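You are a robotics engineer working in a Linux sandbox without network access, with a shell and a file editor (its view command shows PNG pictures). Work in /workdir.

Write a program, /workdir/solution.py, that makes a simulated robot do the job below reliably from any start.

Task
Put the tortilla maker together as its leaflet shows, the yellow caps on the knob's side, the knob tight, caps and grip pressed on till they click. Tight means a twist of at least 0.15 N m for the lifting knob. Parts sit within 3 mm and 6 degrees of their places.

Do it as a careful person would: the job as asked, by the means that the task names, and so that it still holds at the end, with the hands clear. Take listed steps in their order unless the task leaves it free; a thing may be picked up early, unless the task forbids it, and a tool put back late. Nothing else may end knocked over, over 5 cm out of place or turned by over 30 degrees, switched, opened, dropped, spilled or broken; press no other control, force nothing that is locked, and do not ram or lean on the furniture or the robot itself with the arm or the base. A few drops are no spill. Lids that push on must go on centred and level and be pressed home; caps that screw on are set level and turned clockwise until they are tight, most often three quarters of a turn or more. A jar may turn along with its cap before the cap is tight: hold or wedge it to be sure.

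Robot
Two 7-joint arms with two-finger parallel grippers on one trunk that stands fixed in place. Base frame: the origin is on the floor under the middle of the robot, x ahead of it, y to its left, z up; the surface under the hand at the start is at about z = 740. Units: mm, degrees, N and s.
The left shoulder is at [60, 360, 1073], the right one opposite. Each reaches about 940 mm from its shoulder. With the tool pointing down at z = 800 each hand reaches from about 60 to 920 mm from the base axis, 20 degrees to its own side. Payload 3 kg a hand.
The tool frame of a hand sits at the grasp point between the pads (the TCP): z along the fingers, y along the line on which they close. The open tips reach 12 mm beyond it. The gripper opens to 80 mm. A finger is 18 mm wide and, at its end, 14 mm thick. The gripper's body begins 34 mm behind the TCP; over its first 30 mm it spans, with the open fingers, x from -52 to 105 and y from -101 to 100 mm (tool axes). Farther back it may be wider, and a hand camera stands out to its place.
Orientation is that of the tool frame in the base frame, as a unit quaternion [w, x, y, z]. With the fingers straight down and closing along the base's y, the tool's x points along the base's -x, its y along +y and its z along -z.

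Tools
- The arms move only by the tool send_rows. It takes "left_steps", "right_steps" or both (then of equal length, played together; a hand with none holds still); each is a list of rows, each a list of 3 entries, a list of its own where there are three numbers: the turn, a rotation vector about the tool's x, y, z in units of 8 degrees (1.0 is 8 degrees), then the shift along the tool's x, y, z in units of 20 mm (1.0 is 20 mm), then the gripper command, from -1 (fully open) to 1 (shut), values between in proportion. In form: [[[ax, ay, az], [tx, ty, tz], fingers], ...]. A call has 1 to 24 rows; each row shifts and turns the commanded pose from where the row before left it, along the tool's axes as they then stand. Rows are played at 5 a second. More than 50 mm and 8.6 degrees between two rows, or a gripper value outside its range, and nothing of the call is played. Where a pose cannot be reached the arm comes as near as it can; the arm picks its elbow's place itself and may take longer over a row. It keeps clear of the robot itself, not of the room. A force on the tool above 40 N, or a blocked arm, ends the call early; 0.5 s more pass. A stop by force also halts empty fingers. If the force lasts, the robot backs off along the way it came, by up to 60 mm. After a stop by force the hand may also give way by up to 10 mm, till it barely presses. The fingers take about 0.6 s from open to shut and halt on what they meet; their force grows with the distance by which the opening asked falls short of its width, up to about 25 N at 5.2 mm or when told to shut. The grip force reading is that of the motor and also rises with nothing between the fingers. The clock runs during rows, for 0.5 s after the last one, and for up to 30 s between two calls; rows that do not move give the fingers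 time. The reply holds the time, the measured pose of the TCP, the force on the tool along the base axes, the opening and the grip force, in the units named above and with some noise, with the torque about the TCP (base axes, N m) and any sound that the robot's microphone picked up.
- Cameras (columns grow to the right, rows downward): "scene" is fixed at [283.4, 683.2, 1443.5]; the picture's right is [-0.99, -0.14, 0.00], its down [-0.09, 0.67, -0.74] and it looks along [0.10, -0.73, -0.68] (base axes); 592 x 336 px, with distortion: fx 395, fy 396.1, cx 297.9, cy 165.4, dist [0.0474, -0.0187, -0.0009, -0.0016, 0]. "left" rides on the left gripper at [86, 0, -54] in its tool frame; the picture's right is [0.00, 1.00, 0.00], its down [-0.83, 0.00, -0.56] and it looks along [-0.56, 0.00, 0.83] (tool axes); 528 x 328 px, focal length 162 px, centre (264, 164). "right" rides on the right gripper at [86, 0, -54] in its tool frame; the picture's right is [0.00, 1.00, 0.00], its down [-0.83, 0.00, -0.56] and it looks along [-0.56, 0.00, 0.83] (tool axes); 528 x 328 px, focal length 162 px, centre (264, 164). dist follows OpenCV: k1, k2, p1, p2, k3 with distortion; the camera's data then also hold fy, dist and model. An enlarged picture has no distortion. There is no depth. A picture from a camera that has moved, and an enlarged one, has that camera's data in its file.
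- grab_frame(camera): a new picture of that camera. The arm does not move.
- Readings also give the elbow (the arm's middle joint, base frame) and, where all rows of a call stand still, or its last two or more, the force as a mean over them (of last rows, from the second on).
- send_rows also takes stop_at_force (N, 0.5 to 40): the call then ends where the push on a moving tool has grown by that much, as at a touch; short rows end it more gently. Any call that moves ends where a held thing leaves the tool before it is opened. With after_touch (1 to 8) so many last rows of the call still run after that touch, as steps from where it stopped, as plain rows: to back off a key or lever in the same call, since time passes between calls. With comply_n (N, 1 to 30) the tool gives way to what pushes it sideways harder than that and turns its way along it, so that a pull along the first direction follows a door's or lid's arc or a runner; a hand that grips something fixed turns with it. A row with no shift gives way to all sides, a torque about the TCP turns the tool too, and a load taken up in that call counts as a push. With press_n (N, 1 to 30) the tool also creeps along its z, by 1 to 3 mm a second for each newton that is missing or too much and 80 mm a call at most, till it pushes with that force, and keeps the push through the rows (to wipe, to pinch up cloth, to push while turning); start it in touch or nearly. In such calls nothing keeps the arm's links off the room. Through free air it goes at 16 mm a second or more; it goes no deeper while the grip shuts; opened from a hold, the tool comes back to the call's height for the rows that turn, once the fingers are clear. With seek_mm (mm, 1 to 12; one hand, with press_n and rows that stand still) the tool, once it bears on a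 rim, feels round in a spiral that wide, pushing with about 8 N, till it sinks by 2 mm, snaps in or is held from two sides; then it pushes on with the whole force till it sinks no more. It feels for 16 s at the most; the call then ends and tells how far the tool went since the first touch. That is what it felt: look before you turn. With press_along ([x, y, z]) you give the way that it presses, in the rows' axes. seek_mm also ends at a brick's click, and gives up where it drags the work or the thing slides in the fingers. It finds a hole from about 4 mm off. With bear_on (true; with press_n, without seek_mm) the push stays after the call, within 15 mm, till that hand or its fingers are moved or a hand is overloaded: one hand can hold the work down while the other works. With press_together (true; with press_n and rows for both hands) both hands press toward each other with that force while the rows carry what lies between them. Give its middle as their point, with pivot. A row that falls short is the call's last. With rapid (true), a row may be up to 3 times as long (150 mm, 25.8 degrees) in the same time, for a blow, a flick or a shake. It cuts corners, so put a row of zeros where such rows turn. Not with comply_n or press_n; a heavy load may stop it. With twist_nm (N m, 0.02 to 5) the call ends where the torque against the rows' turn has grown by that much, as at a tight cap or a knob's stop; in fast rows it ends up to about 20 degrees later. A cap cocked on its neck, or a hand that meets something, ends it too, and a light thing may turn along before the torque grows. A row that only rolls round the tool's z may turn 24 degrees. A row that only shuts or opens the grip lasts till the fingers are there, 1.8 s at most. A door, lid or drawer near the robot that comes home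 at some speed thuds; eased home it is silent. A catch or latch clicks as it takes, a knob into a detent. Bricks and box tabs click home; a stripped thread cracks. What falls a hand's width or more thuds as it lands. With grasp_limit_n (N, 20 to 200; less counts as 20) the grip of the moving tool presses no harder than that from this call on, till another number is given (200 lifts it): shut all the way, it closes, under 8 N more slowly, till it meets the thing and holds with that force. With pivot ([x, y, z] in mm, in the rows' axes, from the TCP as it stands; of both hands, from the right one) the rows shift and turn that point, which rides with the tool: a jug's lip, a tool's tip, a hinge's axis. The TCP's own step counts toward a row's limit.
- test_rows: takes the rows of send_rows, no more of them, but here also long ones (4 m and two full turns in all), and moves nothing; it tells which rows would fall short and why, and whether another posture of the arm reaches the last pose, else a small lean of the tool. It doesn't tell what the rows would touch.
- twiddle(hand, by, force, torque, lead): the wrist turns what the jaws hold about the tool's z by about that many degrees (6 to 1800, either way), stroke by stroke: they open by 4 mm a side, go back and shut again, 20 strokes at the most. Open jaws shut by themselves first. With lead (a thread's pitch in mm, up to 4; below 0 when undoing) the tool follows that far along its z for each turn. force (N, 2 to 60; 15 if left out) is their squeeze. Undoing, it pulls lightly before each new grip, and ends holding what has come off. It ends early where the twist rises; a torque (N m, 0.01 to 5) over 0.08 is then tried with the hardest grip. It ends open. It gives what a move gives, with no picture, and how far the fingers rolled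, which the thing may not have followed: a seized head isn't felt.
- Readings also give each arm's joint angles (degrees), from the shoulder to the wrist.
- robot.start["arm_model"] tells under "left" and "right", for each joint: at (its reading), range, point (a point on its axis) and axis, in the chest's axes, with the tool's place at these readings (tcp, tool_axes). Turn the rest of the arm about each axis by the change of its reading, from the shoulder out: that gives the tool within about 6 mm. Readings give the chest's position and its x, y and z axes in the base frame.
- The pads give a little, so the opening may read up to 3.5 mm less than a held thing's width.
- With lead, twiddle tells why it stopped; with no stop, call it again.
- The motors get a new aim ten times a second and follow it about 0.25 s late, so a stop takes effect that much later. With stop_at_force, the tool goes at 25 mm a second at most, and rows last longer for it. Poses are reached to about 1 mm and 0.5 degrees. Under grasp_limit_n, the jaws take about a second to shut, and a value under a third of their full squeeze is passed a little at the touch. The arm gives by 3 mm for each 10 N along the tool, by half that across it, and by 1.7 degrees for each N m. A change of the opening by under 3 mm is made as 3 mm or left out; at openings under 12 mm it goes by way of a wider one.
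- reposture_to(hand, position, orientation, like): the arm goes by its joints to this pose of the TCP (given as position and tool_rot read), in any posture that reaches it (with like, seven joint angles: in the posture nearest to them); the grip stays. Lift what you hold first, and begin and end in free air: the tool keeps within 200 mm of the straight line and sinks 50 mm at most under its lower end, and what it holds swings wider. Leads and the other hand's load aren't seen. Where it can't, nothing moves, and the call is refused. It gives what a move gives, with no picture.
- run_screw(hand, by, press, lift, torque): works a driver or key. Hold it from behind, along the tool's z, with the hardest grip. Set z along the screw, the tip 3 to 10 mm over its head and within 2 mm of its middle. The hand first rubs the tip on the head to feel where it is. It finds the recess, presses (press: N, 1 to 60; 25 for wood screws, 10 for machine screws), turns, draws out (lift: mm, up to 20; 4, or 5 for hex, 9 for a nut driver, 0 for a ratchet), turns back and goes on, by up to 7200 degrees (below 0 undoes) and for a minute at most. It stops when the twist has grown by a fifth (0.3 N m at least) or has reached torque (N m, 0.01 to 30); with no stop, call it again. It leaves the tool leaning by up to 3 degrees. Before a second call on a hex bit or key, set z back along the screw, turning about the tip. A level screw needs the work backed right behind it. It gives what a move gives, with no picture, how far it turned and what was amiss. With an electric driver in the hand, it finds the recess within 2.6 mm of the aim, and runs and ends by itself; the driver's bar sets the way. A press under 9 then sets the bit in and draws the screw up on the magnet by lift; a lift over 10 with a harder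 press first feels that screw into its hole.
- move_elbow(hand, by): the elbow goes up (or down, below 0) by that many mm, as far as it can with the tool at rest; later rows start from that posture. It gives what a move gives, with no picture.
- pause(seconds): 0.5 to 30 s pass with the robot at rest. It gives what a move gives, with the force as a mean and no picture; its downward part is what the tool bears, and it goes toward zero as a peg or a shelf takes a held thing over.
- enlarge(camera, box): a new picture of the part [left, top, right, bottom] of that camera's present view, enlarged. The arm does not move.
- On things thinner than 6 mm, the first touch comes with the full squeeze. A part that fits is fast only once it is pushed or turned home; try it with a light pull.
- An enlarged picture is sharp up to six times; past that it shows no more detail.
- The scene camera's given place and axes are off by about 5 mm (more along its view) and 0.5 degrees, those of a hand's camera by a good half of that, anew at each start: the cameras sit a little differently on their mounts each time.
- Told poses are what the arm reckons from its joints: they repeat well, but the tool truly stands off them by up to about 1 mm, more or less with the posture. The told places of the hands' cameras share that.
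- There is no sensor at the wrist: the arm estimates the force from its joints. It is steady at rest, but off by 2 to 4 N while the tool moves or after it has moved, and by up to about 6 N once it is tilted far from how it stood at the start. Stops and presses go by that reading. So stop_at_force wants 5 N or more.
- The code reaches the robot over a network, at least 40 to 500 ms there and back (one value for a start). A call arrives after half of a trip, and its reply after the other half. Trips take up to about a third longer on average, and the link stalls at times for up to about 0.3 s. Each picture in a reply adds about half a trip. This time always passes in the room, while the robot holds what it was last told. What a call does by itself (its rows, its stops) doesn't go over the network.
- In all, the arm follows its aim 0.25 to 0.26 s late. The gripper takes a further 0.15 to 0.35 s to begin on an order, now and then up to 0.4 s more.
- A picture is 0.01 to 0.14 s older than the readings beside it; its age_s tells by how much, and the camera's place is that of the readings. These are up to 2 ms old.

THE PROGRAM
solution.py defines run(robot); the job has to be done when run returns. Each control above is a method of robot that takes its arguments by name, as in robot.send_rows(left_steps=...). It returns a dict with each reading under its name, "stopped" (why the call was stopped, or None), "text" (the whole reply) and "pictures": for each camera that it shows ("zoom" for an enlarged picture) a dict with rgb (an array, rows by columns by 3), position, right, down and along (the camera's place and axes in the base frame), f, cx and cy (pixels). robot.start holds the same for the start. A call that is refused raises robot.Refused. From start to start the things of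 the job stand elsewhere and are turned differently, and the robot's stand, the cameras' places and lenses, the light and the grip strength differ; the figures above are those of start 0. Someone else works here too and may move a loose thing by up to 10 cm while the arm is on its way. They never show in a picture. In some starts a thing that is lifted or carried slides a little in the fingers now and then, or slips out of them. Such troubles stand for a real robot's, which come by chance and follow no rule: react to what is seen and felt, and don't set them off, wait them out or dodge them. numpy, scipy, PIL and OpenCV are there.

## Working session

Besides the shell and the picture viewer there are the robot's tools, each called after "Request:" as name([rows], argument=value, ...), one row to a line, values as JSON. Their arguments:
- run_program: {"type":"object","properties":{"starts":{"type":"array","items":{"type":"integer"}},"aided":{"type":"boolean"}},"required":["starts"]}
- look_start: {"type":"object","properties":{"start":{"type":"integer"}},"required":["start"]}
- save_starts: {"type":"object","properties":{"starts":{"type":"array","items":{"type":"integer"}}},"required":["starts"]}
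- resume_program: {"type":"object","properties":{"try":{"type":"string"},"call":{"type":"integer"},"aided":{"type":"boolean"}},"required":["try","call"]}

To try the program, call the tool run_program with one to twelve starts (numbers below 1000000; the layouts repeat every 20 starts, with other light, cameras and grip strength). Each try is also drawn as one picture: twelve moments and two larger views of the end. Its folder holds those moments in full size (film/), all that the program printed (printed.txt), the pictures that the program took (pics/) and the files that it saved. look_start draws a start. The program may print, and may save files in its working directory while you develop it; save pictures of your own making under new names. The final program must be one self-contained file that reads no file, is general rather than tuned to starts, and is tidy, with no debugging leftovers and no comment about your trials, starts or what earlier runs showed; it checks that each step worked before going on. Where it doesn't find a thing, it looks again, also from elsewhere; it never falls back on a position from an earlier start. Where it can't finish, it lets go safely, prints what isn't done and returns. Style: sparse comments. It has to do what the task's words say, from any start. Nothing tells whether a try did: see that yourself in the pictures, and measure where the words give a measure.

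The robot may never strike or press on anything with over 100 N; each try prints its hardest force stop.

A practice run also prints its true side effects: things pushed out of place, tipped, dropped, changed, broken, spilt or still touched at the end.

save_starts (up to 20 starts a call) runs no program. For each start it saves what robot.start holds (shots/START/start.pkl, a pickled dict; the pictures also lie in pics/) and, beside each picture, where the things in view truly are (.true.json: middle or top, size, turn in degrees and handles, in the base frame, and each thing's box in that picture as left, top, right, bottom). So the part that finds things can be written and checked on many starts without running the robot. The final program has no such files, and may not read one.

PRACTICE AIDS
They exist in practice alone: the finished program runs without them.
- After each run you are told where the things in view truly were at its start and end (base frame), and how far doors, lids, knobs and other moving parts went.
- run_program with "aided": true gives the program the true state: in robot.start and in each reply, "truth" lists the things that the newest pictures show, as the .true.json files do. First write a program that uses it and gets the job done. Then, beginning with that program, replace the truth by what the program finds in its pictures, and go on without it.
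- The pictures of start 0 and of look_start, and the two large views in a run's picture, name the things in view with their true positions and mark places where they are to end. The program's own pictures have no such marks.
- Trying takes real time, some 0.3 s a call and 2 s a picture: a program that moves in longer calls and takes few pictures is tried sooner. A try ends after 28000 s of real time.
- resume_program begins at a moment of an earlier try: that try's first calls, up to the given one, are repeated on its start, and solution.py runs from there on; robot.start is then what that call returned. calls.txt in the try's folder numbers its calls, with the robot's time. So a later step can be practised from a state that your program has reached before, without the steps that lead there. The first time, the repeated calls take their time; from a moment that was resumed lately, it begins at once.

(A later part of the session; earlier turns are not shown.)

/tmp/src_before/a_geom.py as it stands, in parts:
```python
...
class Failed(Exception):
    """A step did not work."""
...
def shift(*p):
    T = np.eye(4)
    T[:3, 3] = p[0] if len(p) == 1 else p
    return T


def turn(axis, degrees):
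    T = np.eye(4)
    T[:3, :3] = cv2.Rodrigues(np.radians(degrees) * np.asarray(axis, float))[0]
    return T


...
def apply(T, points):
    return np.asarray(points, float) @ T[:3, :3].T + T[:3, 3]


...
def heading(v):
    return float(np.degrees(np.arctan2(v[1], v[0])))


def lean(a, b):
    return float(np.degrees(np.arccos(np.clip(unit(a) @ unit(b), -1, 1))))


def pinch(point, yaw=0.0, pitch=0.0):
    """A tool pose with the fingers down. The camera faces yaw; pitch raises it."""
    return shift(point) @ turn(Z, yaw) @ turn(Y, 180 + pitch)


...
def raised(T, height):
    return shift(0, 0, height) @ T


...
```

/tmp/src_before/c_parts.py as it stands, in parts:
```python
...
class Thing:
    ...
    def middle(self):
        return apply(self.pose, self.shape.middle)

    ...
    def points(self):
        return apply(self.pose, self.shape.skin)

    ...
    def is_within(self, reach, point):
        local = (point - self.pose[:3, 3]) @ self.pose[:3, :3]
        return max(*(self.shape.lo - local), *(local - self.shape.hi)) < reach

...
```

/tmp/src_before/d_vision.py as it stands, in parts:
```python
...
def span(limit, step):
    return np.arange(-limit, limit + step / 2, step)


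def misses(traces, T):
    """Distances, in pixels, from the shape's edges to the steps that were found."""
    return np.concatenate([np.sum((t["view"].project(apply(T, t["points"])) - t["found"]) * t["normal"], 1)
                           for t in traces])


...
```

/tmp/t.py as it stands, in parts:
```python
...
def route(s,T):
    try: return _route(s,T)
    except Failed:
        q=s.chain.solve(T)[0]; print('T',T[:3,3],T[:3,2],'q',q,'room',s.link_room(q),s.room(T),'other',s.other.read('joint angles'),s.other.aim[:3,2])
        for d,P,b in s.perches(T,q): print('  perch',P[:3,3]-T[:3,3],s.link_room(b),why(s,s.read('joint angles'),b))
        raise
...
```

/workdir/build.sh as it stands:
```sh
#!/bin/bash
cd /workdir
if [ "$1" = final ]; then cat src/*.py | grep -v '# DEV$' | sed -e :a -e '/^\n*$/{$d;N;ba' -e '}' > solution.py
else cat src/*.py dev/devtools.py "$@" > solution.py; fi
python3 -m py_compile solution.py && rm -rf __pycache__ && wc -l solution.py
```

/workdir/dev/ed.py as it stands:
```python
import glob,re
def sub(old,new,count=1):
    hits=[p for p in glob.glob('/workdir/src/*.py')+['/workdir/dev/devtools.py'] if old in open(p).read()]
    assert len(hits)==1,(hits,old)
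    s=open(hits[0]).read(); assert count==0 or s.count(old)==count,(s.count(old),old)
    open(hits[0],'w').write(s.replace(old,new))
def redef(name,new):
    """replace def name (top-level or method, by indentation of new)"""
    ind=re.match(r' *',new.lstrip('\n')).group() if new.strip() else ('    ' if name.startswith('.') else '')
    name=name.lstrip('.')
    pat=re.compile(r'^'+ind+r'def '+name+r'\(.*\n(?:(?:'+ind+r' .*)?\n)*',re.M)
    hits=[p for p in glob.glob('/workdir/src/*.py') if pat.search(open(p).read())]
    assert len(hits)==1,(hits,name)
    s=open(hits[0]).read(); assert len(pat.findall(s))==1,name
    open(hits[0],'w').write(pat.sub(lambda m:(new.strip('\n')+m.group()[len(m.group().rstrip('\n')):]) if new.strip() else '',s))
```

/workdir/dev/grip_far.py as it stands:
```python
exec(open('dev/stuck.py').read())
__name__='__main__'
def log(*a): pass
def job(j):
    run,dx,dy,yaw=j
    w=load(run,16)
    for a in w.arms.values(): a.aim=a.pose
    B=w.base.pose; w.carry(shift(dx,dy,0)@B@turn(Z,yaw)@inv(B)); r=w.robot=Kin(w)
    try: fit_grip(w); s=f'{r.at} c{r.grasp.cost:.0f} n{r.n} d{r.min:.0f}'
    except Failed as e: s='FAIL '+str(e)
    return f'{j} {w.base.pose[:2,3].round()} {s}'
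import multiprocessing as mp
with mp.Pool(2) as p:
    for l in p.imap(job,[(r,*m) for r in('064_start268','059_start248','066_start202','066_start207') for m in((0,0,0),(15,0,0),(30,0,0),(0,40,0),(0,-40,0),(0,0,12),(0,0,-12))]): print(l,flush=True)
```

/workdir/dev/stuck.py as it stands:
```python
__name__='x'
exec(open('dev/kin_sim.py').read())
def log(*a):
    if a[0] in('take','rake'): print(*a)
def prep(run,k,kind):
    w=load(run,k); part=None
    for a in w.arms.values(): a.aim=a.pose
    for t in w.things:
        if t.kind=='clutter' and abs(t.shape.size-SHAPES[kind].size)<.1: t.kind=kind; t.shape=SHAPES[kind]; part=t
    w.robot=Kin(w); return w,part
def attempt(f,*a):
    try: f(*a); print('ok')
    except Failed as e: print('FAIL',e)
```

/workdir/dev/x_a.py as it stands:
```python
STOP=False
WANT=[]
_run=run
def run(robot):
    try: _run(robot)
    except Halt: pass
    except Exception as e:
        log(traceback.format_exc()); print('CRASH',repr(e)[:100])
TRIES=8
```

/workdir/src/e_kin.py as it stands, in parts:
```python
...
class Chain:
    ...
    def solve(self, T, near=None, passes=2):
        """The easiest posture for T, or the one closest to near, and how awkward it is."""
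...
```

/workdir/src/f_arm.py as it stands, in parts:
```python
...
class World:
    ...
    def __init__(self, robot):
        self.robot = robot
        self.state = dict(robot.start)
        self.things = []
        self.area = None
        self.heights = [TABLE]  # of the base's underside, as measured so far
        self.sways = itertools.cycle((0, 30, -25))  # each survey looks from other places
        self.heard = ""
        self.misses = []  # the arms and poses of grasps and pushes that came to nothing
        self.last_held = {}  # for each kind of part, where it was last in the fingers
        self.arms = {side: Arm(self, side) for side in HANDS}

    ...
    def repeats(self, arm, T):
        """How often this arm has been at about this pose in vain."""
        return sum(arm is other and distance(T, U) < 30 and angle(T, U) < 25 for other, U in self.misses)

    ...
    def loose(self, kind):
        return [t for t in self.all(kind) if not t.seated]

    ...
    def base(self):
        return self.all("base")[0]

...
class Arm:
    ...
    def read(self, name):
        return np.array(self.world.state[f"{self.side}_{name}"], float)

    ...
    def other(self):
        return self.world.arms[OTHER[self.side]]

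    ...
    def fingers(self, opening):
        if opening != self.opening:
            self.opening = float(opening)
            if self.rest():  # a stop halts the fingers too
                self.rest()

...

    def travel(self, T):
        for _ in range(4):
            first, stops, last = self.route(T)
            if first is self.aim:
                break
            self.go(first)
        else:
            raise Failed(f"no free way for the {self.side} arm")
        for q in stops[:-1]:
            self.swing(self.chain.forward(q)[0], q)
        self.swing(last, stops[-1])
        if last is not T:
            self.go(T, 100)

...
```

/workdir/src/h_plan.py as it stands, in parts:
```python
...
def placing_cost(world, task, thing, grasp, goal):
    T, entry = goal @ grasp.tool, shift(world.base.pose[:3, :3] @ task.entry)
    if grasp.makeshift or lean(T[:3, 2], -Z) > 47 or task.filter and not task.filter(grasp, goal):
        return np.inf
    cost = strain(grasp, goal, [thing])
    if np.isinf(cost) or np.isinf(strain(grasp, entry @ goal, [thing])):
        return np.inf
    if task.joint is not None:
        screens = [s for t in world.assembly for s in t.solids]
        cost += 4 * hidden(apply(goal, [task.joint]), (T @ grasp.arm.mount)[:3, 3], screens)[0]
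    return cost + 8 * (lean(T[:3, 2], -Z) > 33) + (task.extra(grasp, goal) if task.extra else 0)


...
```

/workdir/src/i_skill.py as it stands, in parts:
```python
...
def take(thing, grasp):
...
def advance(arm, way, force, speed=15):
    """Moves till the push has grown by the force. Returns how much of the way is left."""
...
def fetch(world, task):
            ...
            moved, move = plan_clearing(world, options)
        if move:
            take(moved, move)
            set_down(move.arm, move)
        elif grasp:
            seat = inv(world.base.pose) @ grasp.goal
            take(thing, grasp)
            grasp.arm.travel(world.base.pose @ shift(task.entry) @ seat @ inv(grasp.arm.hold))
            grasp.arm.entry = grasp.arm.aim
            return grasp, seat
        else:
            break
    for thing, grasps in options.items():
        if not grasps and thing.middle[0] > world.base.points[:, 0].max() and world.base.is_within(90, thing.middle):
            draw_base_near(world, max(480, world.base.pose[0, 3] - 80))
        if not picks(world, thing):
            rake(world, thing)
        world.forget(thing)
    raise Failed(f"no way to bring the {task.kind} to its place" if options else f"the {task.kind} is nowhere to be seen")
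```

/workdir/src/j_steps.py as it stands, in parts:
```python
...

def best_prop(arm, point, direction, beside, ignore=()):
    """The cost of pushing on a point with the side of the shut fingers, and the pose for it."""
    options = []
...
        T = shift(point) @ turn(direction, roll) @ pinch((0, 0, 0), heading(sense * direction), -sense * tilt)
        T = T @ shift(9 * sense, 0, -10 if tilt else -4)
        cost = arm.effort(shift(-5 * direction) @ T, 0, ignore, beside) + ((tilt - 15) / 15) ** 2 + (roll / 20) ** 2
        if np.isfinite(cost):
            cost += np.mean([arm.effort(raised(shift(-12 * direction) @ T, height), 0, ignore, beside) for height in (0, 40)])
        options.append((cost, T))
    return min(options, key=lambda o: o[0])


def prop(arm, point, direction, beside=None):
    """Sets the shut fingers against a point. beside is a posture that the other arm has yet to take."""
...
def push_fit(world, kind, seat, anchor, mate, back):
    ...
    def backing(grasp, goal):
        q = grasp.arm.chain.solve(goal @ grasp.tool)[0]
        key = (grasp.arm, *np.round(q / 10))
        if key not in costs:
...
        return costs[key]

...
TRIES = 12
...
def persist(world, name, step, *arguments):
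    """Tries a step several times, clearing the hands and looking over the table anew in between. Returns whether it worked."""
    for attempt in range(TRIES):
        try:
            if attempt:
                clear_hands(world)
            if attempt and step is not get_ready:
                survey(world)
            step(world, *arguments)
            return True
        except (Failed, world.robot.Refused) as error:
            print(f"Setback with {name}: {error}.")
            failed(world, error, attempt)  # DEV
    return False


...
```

```bash
cd /workdir && cat > /tmp/e.py <<'E'
from ed import *
redef('best_prop','''def props(arm, point, direction, besides, ignore=()):
    """The ways to push on a point with the side of the shut fingers, beside these postures of the other arm: costs and poses."""
    options, effort = [], lambda T: max(arm.effort(T, 0, ignore, q) for q in besides if q is not None)
    for sense, tilt, roll in itertools.product((1, -1), (0, 15, 30, 42), span(30, 15)):
        T = shift(point) @ turn(direction, roll) @ pinch((0, 0, 0), heading(sense * direction), -sense * tilt)
        T = shift(-12 * direction) @ T @ shift(9 * sense, 0, -10 if tilt else -4)
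        cost = effort(shift(7 * direction) @ T) + ((tilt - 15) / 15) ** 2 + (roll / 20) ** 2
        if np.isfinite(cost):
            cost += (effort(T) + effort(raised(T, 40))) / 2
        options.append((cost, T))
    return sorted(options, key=lambda o: o[0])
''')
redef('prop','''def prop(arm, point, direction, ahead=None):
    """Sets the shut fingers against a point. ahead is a posture that the other arm has yet to take."""
    arm.fingers(0)
    for cost, T in props(arm, point, direction, [arm.other.read("joint angles"), ahead]):
        if np.isfinite(cost) and arm.has_route(T):
            arm.travel(T)
            return advance(arm, 13 * direction, 6, 10)
    raise Failed(f"no way for the {arm.side} hand to push")
''')
sub('''            costs[key] = best_prop(grasp.arm.other, apply(mate.pose, back), -inward, q, world.loose(kind))[0]
''','''            before = grasp.arm.chain.solve(shift(-(depth + 20) * inward) @ goal @ grasp.tool)[0]
            costs[key] = props(grasp.arm.other, apply(mate.pose, back), -inward, [q, before], world.loose(kind))[0][0]
''')
sub('''    def travel(self, T):
''','''    def has_route(self, T):
        try:
            return bool(self.route(T))
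        except Failed:
            return False

    def travel(self, T):
''')
sub('''            grasp.arm.entry = grasp.arm.aim
''','''            grasp.arm.entry = grasp.arm.aim
            world.misses.append((grasp.arm, grasp.goal @ grasp.tool))
''')
sub('''    return cost + 8 * (lean(T[:3, 2], -Z) > 33) + (task.extra(grasp, goal) if task.extra else 0)''',
'''    cost += 8 * (lean(T[:3, 2], -Z) > 33) + 4 * max(0, world.repeats(grasp.arm, T) - 1)
    return cost + (task.extra(grasp, goal) if task.extra else 0)''')
sub('''Returns whether it worked."""
    for attempt in range(TRIES):
''','''Returns whether it worked."""
    world.misses = []
    for attempt in range(TRIES):
''')
sub('''# the arms and poses of grasps and pushes that came to nothing''','''# the arms and poses that the present step has tried in vain''')
E
PYTHONPATH=dev python3 /tmp/e.py; grep -n "best_prop" src/*.py dev/*.py | grep -v final_v; OMP_NUM_THREADS=1 OPENBLAS_NUM_THREADS=1 timeout 575 python3 dev/grip_far.py
```

```text
('064_start268', 0, 0, 0) [661. -77.] r 28/44 c21 n1 d40
('064_start268', 15, 0, 0) [676. -77.] FAIL no way to bring the grip to its place
('064_start268', 30, 0, 0) [691. -77.] FAIL no way to bring the grip to its place
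('064_start268', 0, 40, 0) [661. -37.] r 28/44 c22 n1 d40
('064_start268', 0, -40, 0) [ 661. -117.] r 24/33 c16 n1 d35
('064_start268', 0, 0, 12) [661. -77.] l 28/30 c12 n2 d40
('064_start268', 0, 0, -12) [661. -77.] r 24/21 c8 n1 d34
('059_start248', 0, 0, 0) [656. -81.] r 24/33 c15 n1 d40
('059_start248', 15, 0, 0) [671. -81.] r 28/44 c21 n1 d40
('059_start248', 30, 0, 0) [686. -81.] FAIL no way to bring the grip to its place
('059_start248', 0, 40, 0) [656. -41.] r 28/33 c17 n1 d26
('059_start248', 0, -40, 0) [ 656. -121.] r 24/33 c15 n1 d40
('059_start248', 0, 0, 12) [656. -81.] l 28/30 c12 n2 d40
('059_start248', 0, 0, -12) [656. -81.] r 24/21 c8 n1 d37
('066_start202', 0, 0, 0) [636. -50.] r 24/33 c14 n1 d40
('066_start202', 15, 0, 0) [651. -50.] r 28/33 c14 n2 d16
('066_start202', 30, 0, 0) [666. -50.] r 28/44 c22 n1 d40
('066_start202', 0, 40, 0) [636. -10.] r 28/33 c15 n1 d32
('066_start202', 0, -40, 0) [636. -90.] r 24/33 c11 n1 d40
('066_start202', 0, 0, 12) [636. -50.] l 19/15 c5 n2 d30
('066_start202', 0, 0, -12) [636. -50.] r 12/21 c7 n1 d40
('066_start207', 0, 0, 0) [635. -85.] l 28/21 c8 n2 d34
('066_start207', 15, 0, 0) [650. -85.] l 28/30 c12 n2 d40
('066_start207', 30, 0, 0) [665. -85.] l 38/41 c26 n2 d24
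('066_start207', 0, 40, 0) [635. -45.] l 28/21 c7 n2 d32
('066_start207', 0, -40, 0) [ 635. -125.] r 24/41 c17 n1 d37
('066_start207', 0, 0, 12) [635. -85.] l 24/15 c4 n2 d40
('066_start207', 0, 0, -12) [635. -85.] r 24/21 c9 n1 d32
```

```bash
cd /workdir && cat > /tmp/e.py <<'E'
from ed import *
sub('''        if not grasps and thing.middle[0] > world.base.points[:, 0].max() and world.base.is_within(90, thing.middle):
''','''        behind_base = thing.middle[0] > world.base.points[:, 0].max() and world.base.is_within(90, thing.middle)
        if grasps or behind_base:
''')
E
PYTHONPATH=dev python3 /tmp/e.py; OMP_NUM_THREADS=1 OPENBLAS_NUM_THREADS=1 timeout 400 python3 dev/kin_sim.py 1 1 6 17 3 19 4 0; ./build.sh dev/x_a.py
```

```text
066_start200 L0 455 | r 16/21 c8 n2 d34 48s | r 0/21 c8 n2 d23 86s | r 0/15 c9 n1 d40 45s
064_start263 L3 428 | r 12/15 c9 n1 d20 18s | r 31/15 c11 n1 d40 22s | r 0/15 c7 n1 d40 24s
049_start224 L4 538 | r 0/33 c9 n1 d32 12s | r 12/21 c10 n1 d24 14s | r 0/15 c8 n1 d40 18s
049_start226 L6 510 | l 16/21 c7 n2 d26 53s | l 26/15 c6 n2 d27 54s | r 12/15 c7 n1 d22 25s
066_start217 L17 396 | r 16/21 c7 n2 d35 48s | r 12/21 c8 n2 d22 70s | r 0/15 c9 n1 d40 37s
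064_start259 L19 469 | r 26/15 c9 n1 d34 16s | r 23/15 c13 n1 d35 63s | r 0/15 c8 n1 d40 21s
2531 solution.py
```

Request:
run_program(starts=[306,288,287,282,281,305,297,298,280,283,284,289])

```text
start 306: the program ran to its end; ended at 1407 s after 967 calls; force stops 0; side effects: none; picture: runs/070_start306/film.png
truly, at the start (base frame, mm): tortilla maker base middle [509.0, -61.0, 752.0], turned 89.0 degrees; press liner middle [643.0, -316.0, 751.0], turned -93.0 degrees; short press post middle [429.0, 328.0, 773.0], turned -139.0 degrees; short press post middle [500.0, 248.0, 755.0], turned 94.0 degrees; tall press post middle [374.0, 133.0, 785.0], turned -174.0 degrees; tall press post middle [630.0, 349.0, 785.0], turned -38.0 degrees; pressing plate middle [621.0, 139.0, 762.0], turned -101.0 degrees; press lever middle [608.0, 281.0, 751.0], turned -86.0 degrees; hinge pin middle [410.0, -298.0, 755.0], turned -3.0 degrees; hinge pin middle [450.0, -300.0, 755.0], turned -3.0 degrees; lifting knob middle [721.0, -453.0, 754.0], turned 81.0 degrees; pin cap middle [404.0, -388.0, 755.0], turned -3.0 degrees; pin cap middle [444.0, -390.0, 755.0], turned -3.0 degrees; lever grip middle [489.0, -341.0, 759.0], turned -3.0 degrees; pin rest middle [450.0, -339.0, 747.0], turned -93.0 degrees; tortilla maker leaflet middle [859.0, -3.0, 873.0], turned -90.0 degrees
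truly, at the end (base frame, mm): tortilla maker base middle [508.0, -62.0, 752.0], turned 89.0 degrees; press liner middle [509.0, -48.0, 771.0], turned 89.0 degrees; short press post middle [406.0, -34.0, 781.0], turned -91.0 degrees; short press post middle [405.0, -86.0, 781.0], turned 89.0 degrees; tall press post middle [611.0, -37.0, 793.0], turned 90.0 degrees; tall press post middle [611.0, -89.0, 793.0], turned -91.0 degrees; pressing plate middle [492.0, -61.0, 786.0], turned 89.0 degrees; press lever middle [493.0, -62.0, 820.0], turned 90.0 degrees; hinge pin middle [611.0, -66.0, 820.0], turned 180.0 degrees; hinge pin middle [405.0, -63.0, 796.0], turned 179.0 degrees; lifting knob middle [559.0, -7.0, 798.0], turned -4.0 degrees; pin cap middle [612.0, -17.0, 820.0], turned -1.0 degrees; pin cap middle [406.0, -14.0, 796.0], turned -1.0 degrees; lever grip middle [354.0, -61.0, 820.0], turned 89.0 degrees

start 288: the program ran to its end; ended at 796 s after 592 calls; force stops 0; side effects: none; picture: runs/070_start288/film.png
truly, at the start (base frame, mm): tortilla maker base middle [746.0, -76.0, 752.0], turned -89.0 degrees; press liner middle [813.0, -342.0, 751.0], turned -90.0 degrees; short press post middle [560.0, -176.0, 773.0], turned 171.0 degrees; short press post middle [822.0, 328.0, 773.0], turned -142.0 degrees; tall press post middle [596.0, 301.0, 785.0], turned -58.0 degrees; tall press post middle [684.0, 141.0, 758.0], turned 3.0 degrees; pressing plate middle [832.0, 118.0, 762.0], turned -87.0 degrees; press lever middle [851.0, 273.0, 751.0], turned -91.0 degrees; hinge pin middle [624.0, -313.0, 755.0], turned 1.0 degrees; hinge pin middle [664.0, -312.0, 755.0], turned 1.0 degrees; lifting knob middle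 [922.0, -359.0, 754.0], turned 117.0 degrees; pin cap middle [624.0, -403.0, 755.0], turned 1.0 degrees; pin cap middle [664.0, -403.0, 755.0], turned 1.0 degrees; lever grip middle [705.0, -350.0, 759.0], turned 1.0 degrees; post holder middle [612.0, 134.0, 750.0], turned -98.0 degrees; pin rest middle [666.0, -351.0, 747.0], turned -89.0 degrees
truly, at the end (base frame, mm): tortilla maker base middle [656.0, -75.0, 752.0], turned -89.0 degrees; press liner middle [657.0, -90.0, 771.0], turned -89.0 degrees; short press post middle [759.0, -100.0, 781.0], turned -89.0 degrees; short press post middle [888.0, 235.0, 766.0], turned -164.0 degrees; tall press post middle [596.0, 301.0, 785.0], turned -58.0 degrees; tall press post middle [683.0, 132.0, 758.0], turned 3.0 degrees; pressing plate middle [832.0, 118.0, 762.0], turned -87.0 degrees; press lever middle [851.0, 274.0, 751.0], turned -91.0 degrees; hinge pin middle [624.0, -313.0, 755.0], turned 1.0 degrees; hinge pin middle [664.0, -312.0, 755.0], turned 1.0 degrees; lifting knob middle [922.0, -359.0, 754.0], turned 117.0 degrees; pin cap middle [624.0, -403.0, 755.0], turned 1.0 degrees; pin cap middle [664.0, -403.0, 755.0], turned 1.0 degrees; lever grip middle [705.0, -350.0, 759.0], turned 1.0 degrees
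Setback with the second short post: the short post slipped out of the fingers.
180 the short post slipped out of the fingers
Setback with the second short post: no way to bring the short post to its place.
240 no way to bring the short post to its place
Setback with the second short post: no way to bring the short post to its place.
298 no way to bring the short post to its place
Setback with the second short post: no way to bring the short post to its place.
356 no way to bring the short post to its place
Setback with the second short post: no way to bring the short post to its place.
414 no way to bring the short post to its place
Setback with the second short post: no way to bring the short post to its place.
472 no way to bring the short post to its place
Setback with the second short post: no way to bring the short post to its place.
530 no way to bring the short post to its place
Setback with the second short post: no way to bring the short post to its place.
589 no way to bring the short post to its place
Not done: the second short post, the first tall post, the second tall post, drawing the base into reach, the plate, the plate's pin, the knob, straightening the plate, the lever, the lever's pin, the first cap, the second cap, the grip, straightening the lever.

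start 287: the program ran to its end; ended at 1506 s after 944 calls; force stops 0; side effects: none; picture: runs/070_start287/film.png
truly, at the start (base frame, mm): tortilla maker base middle [654.0, -82.0, 752.0], turned -83.0 degrees; press liner middle [735.0, -284.0, 751.0], turned -90.0 degrees; short press post middle [476.0, -142.0, 773.0], turned 66.0 degrees; short press post middle [617.0, 383.0, 773.0], turned 30.0 degrees; tall press post middle [450.0, 287.0, 785.0], turned 23.0 degrees; tall press post middle [451.0, 72.0, 785.0], turned 145.0 degrees; pressing plate middle [708.0, 144.0, 762.0], turned 177.0 degrees; press lever middle [747.0, 294.0, 751.0], turned -94.0 degrees; hinge pin middle [497.0, -306.0, 755.0], turned 17.0 degrees; hinge pin middle [536.0, -294.0, 755.0], turned 17.0 degrees; lifting knob middle [802.0, -403.0, 754.0], turned 39.0 degrees; pin cap middle [523.0, -393.0, 755.0], turned 17.0 degrees; pin cap middle [561.0, -381.0, 755.0], turned 17.0 degrees; lever grip middle [586.0, -319.0, 759.0], turned 17.0 degrees; post holder middle [530.0, 147.0, 750.0], turned -90.0 degrees; pin rest middle [549.0, -331.0, 747.0], turned -73.0 degrees
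truly, at the end (base frame, mm): tortilla maker base middle [635.0, -85.0, 752.0], turned -81.0 degrees; press liner middle [638.0, -99.0, 771.0], turned -81.0 degrees; short press post middle [732.0, -43.0, 781.0], turned 99.0 degrees; short press post middle [741.0, -94.0, 781.0], turned -81.0 degrees; tall press post middle [529.0, -75.0, 793.0], turned -81.0 degrees; tall press post middle [538.0, -127.0, 793.0], turned 99.0 degrees; pressing plate middle [650.0, -82.0, 786.0], turned -81.0 degrees; press lever middle [650.0, -83.0, 820.0], turned -81.0 degrees; hinge pin middle [736.0, -66.0, 796.0], turned 9.0 degrees; hinge pin middle [533.0, -98.0, 820.0], turned 9.0 degrees; lifting knob middle [594.0, -147.0, 798.0], turned 157.0 degrees; pin cap middle [540.0, -146.0, 820.0], turned -171.0 degrees; pin cap middle [744.0, -114.0, 796.0], turned -171.0 degrees; lever grip middle [788.0, -62.0, 820.0], turned -81.0 degrees
Setback with the grip: the grip slipped out of the fingers.
820 the grip slipped out of the fingers

start 282: the program ran to its end; ended at 1598 s after 870 calls; force stops 0; side effects: none; picture: runs/070_start282/film.png
truly, at the start (base frame, mm): tortilla maker base middle [665.0, -51.0, 752.0], turned -90.0 degrees; press liner middle [768.0, -261.0, 751.0], turned -85.0 degrees; short press post middle [483.0, 287.0, 773.0], turned 69.0 degrees; short press post middle [447.0, 193.0, 773.0], turned 173.0 degrees; tall press post middle [850.0, 9.0, 785.0], turned -162.0 degrees; tall press post middle [481.0, -119.0, 785.0], turned -23.0 degrees; pressing plate middle [736.0, 155.0, 762.0], turned -97.0 degrees; press lever middle [712.0, 310.0, 751.0], turned -93.0 degrees; hinge pin middle [518.0, -257.0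, 755.0], turned -2.0 degrees; hinge pin middle [558.0, -259.0, 755.0], turned -2.0 degrees; lifting knob middle [529.0, -454.0, 754.0], turned 6.0 degrees; pin cap middle [513.0, -347.0, 755.0], turned -3.0 degrees; pin cap middle [553.0, -349.0, 755.0], turned -3.0 degrees; lever grip middle [598.0, -299.0, 759.0], turned -2.0 degrees; post holder middle [530.0, 147.0, 750.0], turned -90.0 degrees; pin rest middle [558.0, -297.0, 747.0], turned -93.0 degrees
truly, at the end (base frame, mm): tortilla maker base middle [634.0, -51.0, 752.0], turned -89.0 degrees; press liner middle [635.0, -66.0, 771.0], turned -89.0 degrees; short press post middle [737.0, -24.0, 781.0], turned -89.0 degrees; short press post middle [738.0, -76.0, 781.0], turned 91.0 degrees; tall press post middle [532.0, -78.0, 793.0], turned 91.0 degrees; tall press post middle [531.0, -26.0, 793.0], turned -90.0 degrees; pressing plate middle [650.0, -51.0, 786.0], turned -89.0 degrees; press lever middle [650.0, -50.0, 820.0], turned -89.0 degrees; hinge pin middle [737.0, -47.0, 796.0], turned 1.0 degrees; hinge pin middle [532.0, -49.0, 820.0], turned 1.0 degrees; lifting knob middle [585.0, -107.0, 798.0], turned 103.0 degrees; pin cap middle [532.0, -98.0, 820.0], turned 1.0 degrees; pin cap middle [738.0, -96.0, 796.0], turned 1.0 degrees; lever grip middle [789.0, -49.0, 820.0], turned 91.0 degrees

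start 281: the program ran to its end; ended at 1489 s after 959 calls; force stops 0; side effects: none; picture: runs/070_start281/film.png
truly, at the start (base frame, mm): tortilla maker base middle [703.0, -71.0, 752.0], turned -97.0 degrees; press liner middle [879.0, -352.0, 751.0], turned -105.0 degrees; short press post middle [523.0, -80.0, 773.0], turned 35.0 degrees; short press post middle [472.0, 45.0, 773.0], turned 105.0 degrees; tall press post middle [619.0, 296.0, 785.0], turned 85.0 degrees; tall press post middle [702.0, 348.0, 785.0], turned -140.0 degrees; pressing plate middle [712.0, 155.0, 762.0], turned -91.0 degrees; press lever middle [797.0, 273.0, 751.0], turned -90.0 degrees; hinge pin middle [555.0, -251.0, 755.0], turned -31.0 degrees; hinge pin middle [589.0, -272.0, 755.0], turned -31.0 degrees; lifting knob middle [546.0, -482.0, 754.0], turned -113.0 degrees; pin cap middle [506.0, -327.0, 755.0], turned -32.0 degrees; pin cap middle [540.0, -349.0, 755.0], turned -32.0 degrees; lever grip middle [604.0, -327.0, 759.0], turned -32.0 degrees; post holder middle [530.0, 147.0, 750.0], turned -90.0 degrees; pin rest middle [570.0, -306.0, 747.0], turned -122.0 degrees
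truly, at the end (base frame, mm): tortilla maker base middle [636.0, -70.0, 752.0], turned -98.0 degrees; press liner middle [635.0, -83.0, 771.0], turned -98.0 degrees; short press post middle [734.0, -111.0, 781.0], turned -98.0 degrees; short press post middle [741.0, -59.0, 781.0], turned 82.0 degrees; tall press post middle [530.0, -81.0, 793.0], turned -98.0 degrees; tall press post middle [538.0, -30.0, 793.0], turned -98.0 degrees; pressing plate middle [651.0, -72.0, 786.0], turned -98.0 degrees; press lever middle [652.0, -72.0, 820.0], turned -98.0 degrees; hinge pin middle [738.0, -82.0, 796.0], turned -8.0 degrees; hinge pin middle [534.0, -53.0, 820.0], turned -8.0 degrees; lifting knob middle [578.0, -118.0, 798.0], turned -2.0 degrees; pin cap middle [527.0, -101.0, 820.0], turned -8.0 degrees; pin cap middle [731.0, -130.0, 796.0], turned 172.0 degrees; lever grip middle [790.0, -93.0, 820.0], turned -98.0 degrees
Setback with the grip: the grip slipped out of the fingers.
821 the grip slipped out of the fingers

start 305: the program ran to its end; ended at 1564 s after 1113 calls; force stops 0; side effects: none; picture: runs/070_start305/film.png
truly, at the start (base frame, mm): tortilla maker base middle [727.0, -55.0, 752.0], turned 90.0 degrees; press liner middle [755.0, -259.0, 751.0], turned 153.0 degrees; short press post middle [602.0, 132.0, 755.0], turned -98.0 degrees; short press post middle [484.0, -81.0, 773.0], turned -72.0 degrees; tall press post middle [537.0, -82.0, 785.0], turned -28.0 degrees; tall press post middle [621.0, 284.0, 785.0], turned 9.0 degrees; pressing plate middle [744.0, 137.0, 762.0], turned -87.0 degrees; press lever middle [796.0, 298.0, 751.0], turned -83.0 degrees; hinge pin middle [492.0, -253.0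, 755.0], turned 12.0 degrees; hinge pin middle [531.0, -245.0, 755.0], turned 12.0 degrees; lifting knob middle [668.0, -405.0, 754.0], turned 125.0 degrees; pin cap middle [509.0, -342.0, 755.0], turned 12.0 degrees; pin cap middle [548.0, -334.0, 755.0], turned 12.0 degrees; lever grip middle [579.0, -274.0, 759.0], turned 12.0 degrees; pin rest middle [541.0, -282.0, 747.0], turned -78.0 degrees; post holder middle [523.0, 129.0, 750.0], turned -104.0 degrees
truly, at the end (base frame, mm): tortilla maker base middle [634.0, -55.0, 752.0], turned 91.0 degrees; press liner middle [634.0, -41.0, 771.0], turned 91.0 degrees; short press post middle [532.0, -83.0, 781.0], turned -89.0 degrees; short press post middle [530.0, -31.0, 781.0], turned 91.0 degrees; tall press post middle [737.0, -78.0, 793.0], turned -89.0 degrees; tall press post middle [736.0, -26.0, 793.0], turned -89.0 degrees; pressing plate middle [619.0, -55.0, 786.0], turned 92.0 degrees; press lever middle [618.0, -55.0, 820.0], turned 91.0 degrees; hinge pin middle [531.0, -59.0, 796.0], turned -179.0 degrees; hinge pin middle [736.0, -55.0, 820.0], turned 1.0 degrees; lifting knob middle [683.0, 2.0, 798.0], turned -145.0 degrees; pin cap middle [530.0, -11.0, 796.0], turned 1.0 degrees; pin cap middle [735.0, -7.0, 820.0], turned 1.0 degrees; lever grip middle [478.0, -58.0, 820.0], turned 91.0 degrees
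Setback with the liner: the liner slipped out of the fingers.
99 the liner slipped out of the fingers

start 297: the program ran to its end; ended at 1604 s after 986 calls; force stops 0; side effects: none; picture: runs/070_start297/film.png
truly, at the start (base frame, mm): tortilla maker base middle [396.0, -76.0, 752.0], turned -95.0 degrees; press liner middle [537.0, -383.0, 751.0], turned -105.0 degrees; short press post middle [579.0, -72.0, 773.0], turned -95.0 degrees; short press post middle [205.0, 260.0, 773.0], turned -98.0 degrees; tall press post middle [217.0, 41.0, 785.0], turned -59.0 degrees; tall press post middle [601.0, 356.0, 785.0], turned -47.0 degrees; pressing plate middle [497.0, 154.0, 762.0], turned -98.0 degrees; press lever middle [331.0, 324.0, 751.0], turned -89.0 degrees; hinge pin middle [293.0, -265.0, 755.0], turned -6.0 degrees; hinge pin middle [333.0, -270.0, 755.0], turned -6.0 degrees; lifting knob middle [230.0, -164.0, 754.0], turned 155.0 degrees; pin cap middle [281.0, -355.0, 755.0], turned -7.0 degrees; pin cap middle [321.0, -360.0, 755.0], turned -7.0 degrees; lever grip middle [369.0, -313.0, 759.0], turned -7.0 degrees; tortilla maker leaflet middle [743.0, -33.0, 873.0], turned -89.0 degrees; pin rest middle [330.0, -308.0, 747.0], turned -97.0 degrees
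truly, at the end (base frame, mm): tortilla maker base middle [397.0, -76.0, 752.0], turned -94.0 degrees; press liner middle [395.0, -90.0, 771.0], turned -94.0 degrees; short press post middle [501.0, -58.0, 781.0], turned 86.0 degrees; short press post middle [497.0, -110.0, 781.0], turned 86.0 degrees; tall press post middle [296.0, -42.0, 793.0], turned -95.0 degrees; tall press post middle [292.0, -94.0, 793.0], turned 85.0 degrees; pressing plate middle [412.0, -77.0, 786.0], turned -94.0 degrees; press lever middle [412.0, -77.0, 820.0], turned -95.0 degrees; hinge pin middle [294.0, -65.0, 820.0], turned -5.0 degrees; hinge pin middle [499.0, -81.0, 796.0], turned 175.0 degrees; lifting knob middle [342.0, -128.0, 798.0], turned -19.0 degrees; pin cap middle [495.0, -129.0, 796.0], turned -5.0 degrees; pin cap middle [290.0, -113.0, 820.0], turned 175.0 degrees; lever grip middle [551.0, -88.0, 820.0], turned 85.0 degrees
Setback with the second short post: the fingers missed the short post.
191 the fingers missed the short post

start 298: the program ran to its end; ended at 1479 s after 1019 calls; force stops 0; side effects: none; picture: runs/070_start298/film.png
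truly, at the start (base frame, mm): tortilla maker base middle [631.0, -56.0, 752.0], turned 92.0 degrees; press liner middle [741.0, -256.0, 751.0], turned -82.0 degrees; short press post middle [465.0, 102.0, 773.0], turned -131.0 degrees; short press post middle [775.0, 356.0, 773.0], turned 178.0 degrees; tall press post middle [807.0, -114.0, 785.0], turned -144.0 degrees; tall press post middle [472.0, 225.0, 785.0], turned 157.0 degrees; pressing plate middle [691.0, 166.0, 762.0], turned -94.0 degrees; press lever middle [698.0, 287.0, 751.0], turned -90.0 degrees; hinge pin middle [516.0, -245.0, 755.0], turned 9.0 degrees; hinge pin middle [555.0, -240.0, 755.0], turned 9.0 degrees; lifting knob middle [686.0, -414.0, 754.0], turned -32.0 degrees; pin cap middle [527.0, -335.0, 755.0], turned 8.0 degrees; pin cap middle [567.0, -330.0, 755.0], turned 8.0 degrees; lever grip middle [602.0, -272.0, 759.0], turned 8.0 degrees; pin rest middle [563.0, -278.0, 747.0], turned -82.0 degrees; post holder middle [530.0, 147.0, 750.0], turned -90.0 degrees
truly, at the end (base frame, mm): tortilla maker base middle [631.0, -55.0, 752.0], turned 92.0 degrees; press liner middle [631.0, -41.0, 771.0], turned 92.0 degrees; short press post middle [527.0, -33.0, 781.0], turned -87.0 degrees; short press post middle [529.0, -86.0, 781.0], turned -88.0 degrees; tall press post middle [735.0, -76.0, 793.0], turned -88.0 degrees; tall press post middle [733.0, -24.0, 793.0], turned 92.0 degrees; pressing plate middle [615.0, -56.0, 786.0], turned 92.0 degrees; press lever middle [616.0, -56.0, 820.0], turned 92.0 degrees; hinge pin middle [529.0, -63.0, 796.0], turned 3.0 degrees; hinge pin middle [734.0, -53.0, 820.0], turned -178.0 degrees; lifting knob middle [679.0, 2.0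, 798.0], turned 63.0 degrees; pin cap middle [526.0, -14.0, 796.0], turned 3.0 degrees; pin cap middle [732.0, -5.0, 820.0], turned 3.0 degrees; lever grip middle [477.0, -62.0, 820.0], turned 92.0 degrees
Setback with the lever: something has been moved.
591 something has been moved

start 280: the program ran to its end; ended at 1317 s after 1000 calls; force stops 0; side effects: none; picture: runs/070_start280/film.png
truly, at the start (base frame, mm): tortilla maker base middle [455.0, -65.0, 752.0], turned -90.0 degrees; press liner middle [485.0, -307.0, 751.0], turned 86.0 degrees; short press post middle [302.0, 307.0, 773.0], turned 173.0 degrees; short press post middle [275.0, -84.0, 773.0], turned 129.0 degrees; tall press post middle [257.0, 96.0, 785.0], turned -10.0 degrees; tall press post middle [672.0, 70.0, 785.0], turned -20.0 degrees; pressing plate middle [496.0, 143.0, 762.0], turned -90.0 degrees; press lever middle [542.0, 279.0, 751.0], turned -100.0 degrees; hinge pin middle [283.0, -242.0, 755.0], turned -4.0 degrees; hinge pin middle [323.0, -245.0, 755.0], turned -4.0 degrees; lifting knob middle [332.0, -429.0, 754.0], turned 81.0 degrees; pin cap middle [274.0, -332.0, 755.0], turned -5.0 degrees; pin cap middle [314.0, -335.0, 755.0], turned -5.0 degrees; lever grip middle [361.0, -287.0, 759.0], turned -5.0 degrees; post holder middle [330.0, 147.0, 750.0], turned -90.0 degrees; pin rest middle [322.0, -284.0, 747.0], turned -95.0 degrees
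truly, at the end (base frame, mm): tortilla maker base middle [453.0, -66.0, 752.0], turned -90.0 degrees; press liner middle [453.0, -80.0, 771.0], turned -90.0 degrees; short press post middle [556.0, -93.0, 781.0], turned 90.0 degrees; short press post middle [556.0, -41.0, 781.0], turned -90.0 degrees; tall press post middle [350.0, -92.0, 793.0], turned 90.0 degrees; tall press post middle [350.0, -40.0, 793.0], turned -90.0 degrees; pressing plate middle [469.0, -67.0, 786.0], turned -90.0 degrees; press lever middle [469.0, -66.0, 820.0], turned -90.0 degrees; hinge pin middle [556.0, -64.0, 796.0], turned 180.0 degrees; hinge pin middle [350.0, -63.0, 820.0], turned 180.0 degrees; lifting knob middle [403.0, -122.0, 798.0], turned -14.0 degrees; pin cap middle [556.0, -112.0, 796.0], turned 180.0 degrees; pin cap middle [350.0, -112.0, 820.0], turned 0.0 degrees; lever grip middle [609.0, -67.0, 820.0], turned 90.0 degrees

start 283: the program ran to its end; ended at 1313 s after 906 calls; force stops 0; side effects: none; picture: runs/070_start283/film.png
truly, at the start (base frame, mm): tortilla maker base middle [429.0, -115.0, 752.0], turned -95.0 degrees; press liner middle [553.0, -341.0, 751.0], turned 90.0 degrees; short press post middle [324.0, 47.0, 777.0], turned 178.0 degrees; short press post middle [289.0, 115.0, 773.0], turned 21.0 degrees; tall press post middle [270.0, 198.0, 785.0], turned 125.0 degrees; tall press post middle [485.0, 291.0, 785.0], turned 91.0 degrees; pressing plate middle [503.0, 116.0, 762.0], turned -89.0 degrees; press lever middle [514.0, 230.0, 751.0], turned -90.0 degrees; hinge pin middle [337.0, -296.0, 755.0], turned 1.0 degrees; hinge pin middle [377.0, -296.0, 755.0], turned 1.0 degrees; lifting knob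 middle [273.0, -441.0, 754.0], turned 70.0 degrees; pin cap middle [336.0, -387.0, 755.0], turned 0.0 degrees; pin cap middle [376.0, -386.0, 755.0], turned 0.0 degrees; lever grip middle [418.0, -334.0, 759.0], turned 0.0 degrees; pin rest middle [379.0, -334.0, 747.0], turned -90.0 degrees; tortilla maker leaflet middle [763.0, -129.0, 873.0], turned -96.0 degrees
truly, at the end (base frame, mm): tortilla maker base middle [428.0, -116.0, 752.0], turned -95.0 degrees; press liner middle [426.0, -130.0, 771.0], turned -95.0 degrees; short press post middle [528.0, -151.0, 781.0], turned -95.0 degrees; short press post middle [532.0, -99.0, 781.0], turned -95.0 degrees; tall press post middle [323.0, -133.0, 793.0], turned 85.0 degrees; tall press post middle [327.0, -82.0, 793.0], turned 85.0 degrees; pressing plate middle [442.0, -118.0, 786.0], turned -95.0 degrees; press lever middle [443.0, -118.0, 820.0], turned -95.0 degrees; hinge pin middle [325.0, -105.0, 820.0], turned -5.0 degrees; hinge pin middle [530.0, -123.0, 796.0], turned 176.0 degrees; lifting knob middle [372.0, -167.0, 798.0], turned -108.0 degrees; pin cap middle [321.0, -153.0, 820.0], turned 175.0 degrees; pin cap middle [526.0, -171.0, 797.0], turned -6.0 degrees; lever grip middle [582.0, -130.0, 820.0], turned 85.0 degrees; red tape gun middle [455.0, 467.0, 769.0], turned 5.0 degrees

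start 284: the program ran to its end; ended at 1447 s after 1079 calls; force stops 0; side effects: none; picture: runs/070_start284/film.png
truly, at the start (base frame, mm): tortilla maker base middle [537.0, -55.0, 752.0], turned -91.0 degrees; press liner middle [606.0, -281.0, 751.0], turned 0.0 degrees; short press post middle [377.0, -66.0, 773.0], turned 67.0 degrees; short press post middle [341.0, 308.0, 773.0], turned 114.0 degrees; tall press post middle [364.0, -18.0, 785.0], turned 12.0 degrees; tall press post middle [609.0, 403.0, 785.0], turned -69.0 degrees; pressing plate middle [540.0, 142.0, 762.0], turned -94.0 degrees; press lever middle [614.0, 280.0, 751.0], turned -82.0 degrees; hinge pin middle [382.0, -294.0, 755.0], turned -13.0 degrees; hinge pin middle [421.0, -304.0, 755.0], turned -13.0 degrees; lifting knob middle [614.0, -420.0, 754.0], turned 85.0 degrees; pin cap middle [359.0, -382.0, 755.0], turned -14.0 degrees; pin cap middle [398.0, -392.0, 755.0], turned -14.0 degrees; lever grip middle [452.0, -351.0, 759.0], turned -14.0 degrees; pin rest middle [413.0, -342.0, 747.0], turned -104.0 degrees; tortilla maker leaflet middle [837.0, -36.0, 873.0], turned -90.0 degrees
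truly, at the end (base frame, mm): tortilla maker base middle [537.0, -55.0, 752.0], turned -91.0 degrees; press liner middle [537.0, -69.0, 771.0], turned -91.0 degrees; short press post middle [641.0, -31.0, 781.0], turned 89.0 degrees; short press post middle [640.0, -83.0, 781.0], turned 89.0 degrees; tall press post middle [434.0, -80.0, 793.0], turned 89.0 degrees; tall press post middle [435.0, -28.0, 793.0], turned -91.0 degrees; pressing plate middle [552.0, -55.0, 786.0], turned -91.0 degrees; press lever middle [553.0, -55.0, 820.0], turned -91.0 degrees; hinge pin middle [640.0, -54.0, 796.0], turned 180.0 degrees; hinge pin middle [434.0, -51.0, 820.0], turned -1.0 degrees; lifting knob middle [486.0, -109.0, 798.0], turned -173.0 degrees; pin cap middle [434.0, -100.0, 820.0], turned -1.0 degrees; pin cap middle [639.0, -103.0, 797.0], turned -1.0 degrees; lever grip middle [692.0, -57.0, 820.0], turned 89.0 degrees
Setback with the knob: the knob slipped out of the fingers.
413 the knob slipped out of the fingers
Setback with the lever's pin: the pin slipped out of the fingers.
800 the pin slipped out of the fingers

start 289: the program ran to its end; ended at 1450 s after 963 calls; force stops 0; side effects: none; picture: runs/070_start289/film.png
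truly, at the start (base frame, mm): tortilla maker base middle [751.0, -105.0, 752.0], turned -90.0 degrees; press liner middle [786.0, -290.0, 751.0], turned -175.0 degrees; short press post middle [534.0, -165.0, 773.0], turned -10.0 degrees; short press post middle [590.0, -132.0, 773.0], turned 142.0 degrees; tall press post middle [528.0, 38.0, 785.0], turned 155.0 degrees; tall press post middle [647.0, 328.0, 785.0], turned -77.0 degrees; pressing plate middle [764.0, 117.0, 762.0], turned -93.0 degrees; press lever middle [751.0, 235.0, 751.0], turned -89.0 degrees; hinge pin middle [539.0, -319.0, 755.0], turned 13.0 degrees; hinge pin middle [578.0, -310.0, 755.0], turned 13.0 degrees; lifting knob middle [833.0, -429.0, 754.0], turned 74.0 degrees; pin cap middle [558.0, -407.0, 755.0], turned 12.0 degrees; pin cap middle [597.0, -399.0, 755.0], turned 12.0 degrees; lever grip middle [627.0, -339.0, 759.0], turned 13.0 degrees; pin rest middle [588.0, -347.0, 747.0], turned -78.0 degrees; post holder middle [580.0, 97.0, 750.0], turned -90.0 degrees
truly, at the end (base frame, mm): tortilla maker base middle [636.0, -108.0, 752.0], turned -92.0 degrees; press liner middle [636.0, -122.0, 771.0], turned -92.0 degrees; short press post middle [739.0, -86.0, 781.0], turned 88.0 degrees; short press post middle [738.0, -138.0, 781.0], turned -92.0 degrees; tall press post middle [532.0, -131.0, 793.0], turned -92.0 degrees; tall press post middle [534.0, -79.0, 793.0], turned -92.0 degrees; pressing plate middle [650.0, -109.0, 786.0], turned -92.0 degrees; press lever middle [652.0, -109.0, 820.0], turned -92.0 degrees; hinge pin middle [738.0, -109.0, 797.0], turned -3.0 degrees; hinge pin middle [533.0, -102.0, 820.0], turned -2.0 degrees; lifting knob middle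 [583.0, -162.0, 798.0], turned 161.0 degrees; pin cap middle [531.0, -151.0, 820.0], turned -2.0 degrees; pin cap middle [736.0, -158.0, 797.0], turned 179.0 degrees; lever grip middle [791.0, -114.0, 820.0], turned 88.0 degrees
Setback with the lever: the lever slipped out of the fingers.
612 the lever slipped out of the fingers
```

```bash
cd /workdir && ls && ls runs | tail -30 && wc -l src/*.py
```

```text
build.sh
dev
pics
runs
shots
solution.py
src
start0
view
066_start214
066_start217
066_start218
067_start270
067_start271
067_start272
067_start273
067_start274
067_start275
067_start276
067_start277
067_start278
067_start279
067_start285
067_start286
068_start286
069_start286
070_start280
070_start281
070_start282
070_start283
070_start284
070_start287
070_start288
070_start289
070_start297
070_start298
070_start305
070_start306
plan
    97 src/a_geom.py
   135 src/b_shape.py
   153 src/c_parts.py
   188 src/d_vision.py
   279 src/e_find.py
    86 src/e_kin.py
   342 src/f_arm.py
   204 src/g_look.py
   173 src/h_plan.py
   288 src/i_skill.py
   489 src/j_steps.py
  2434 total
```

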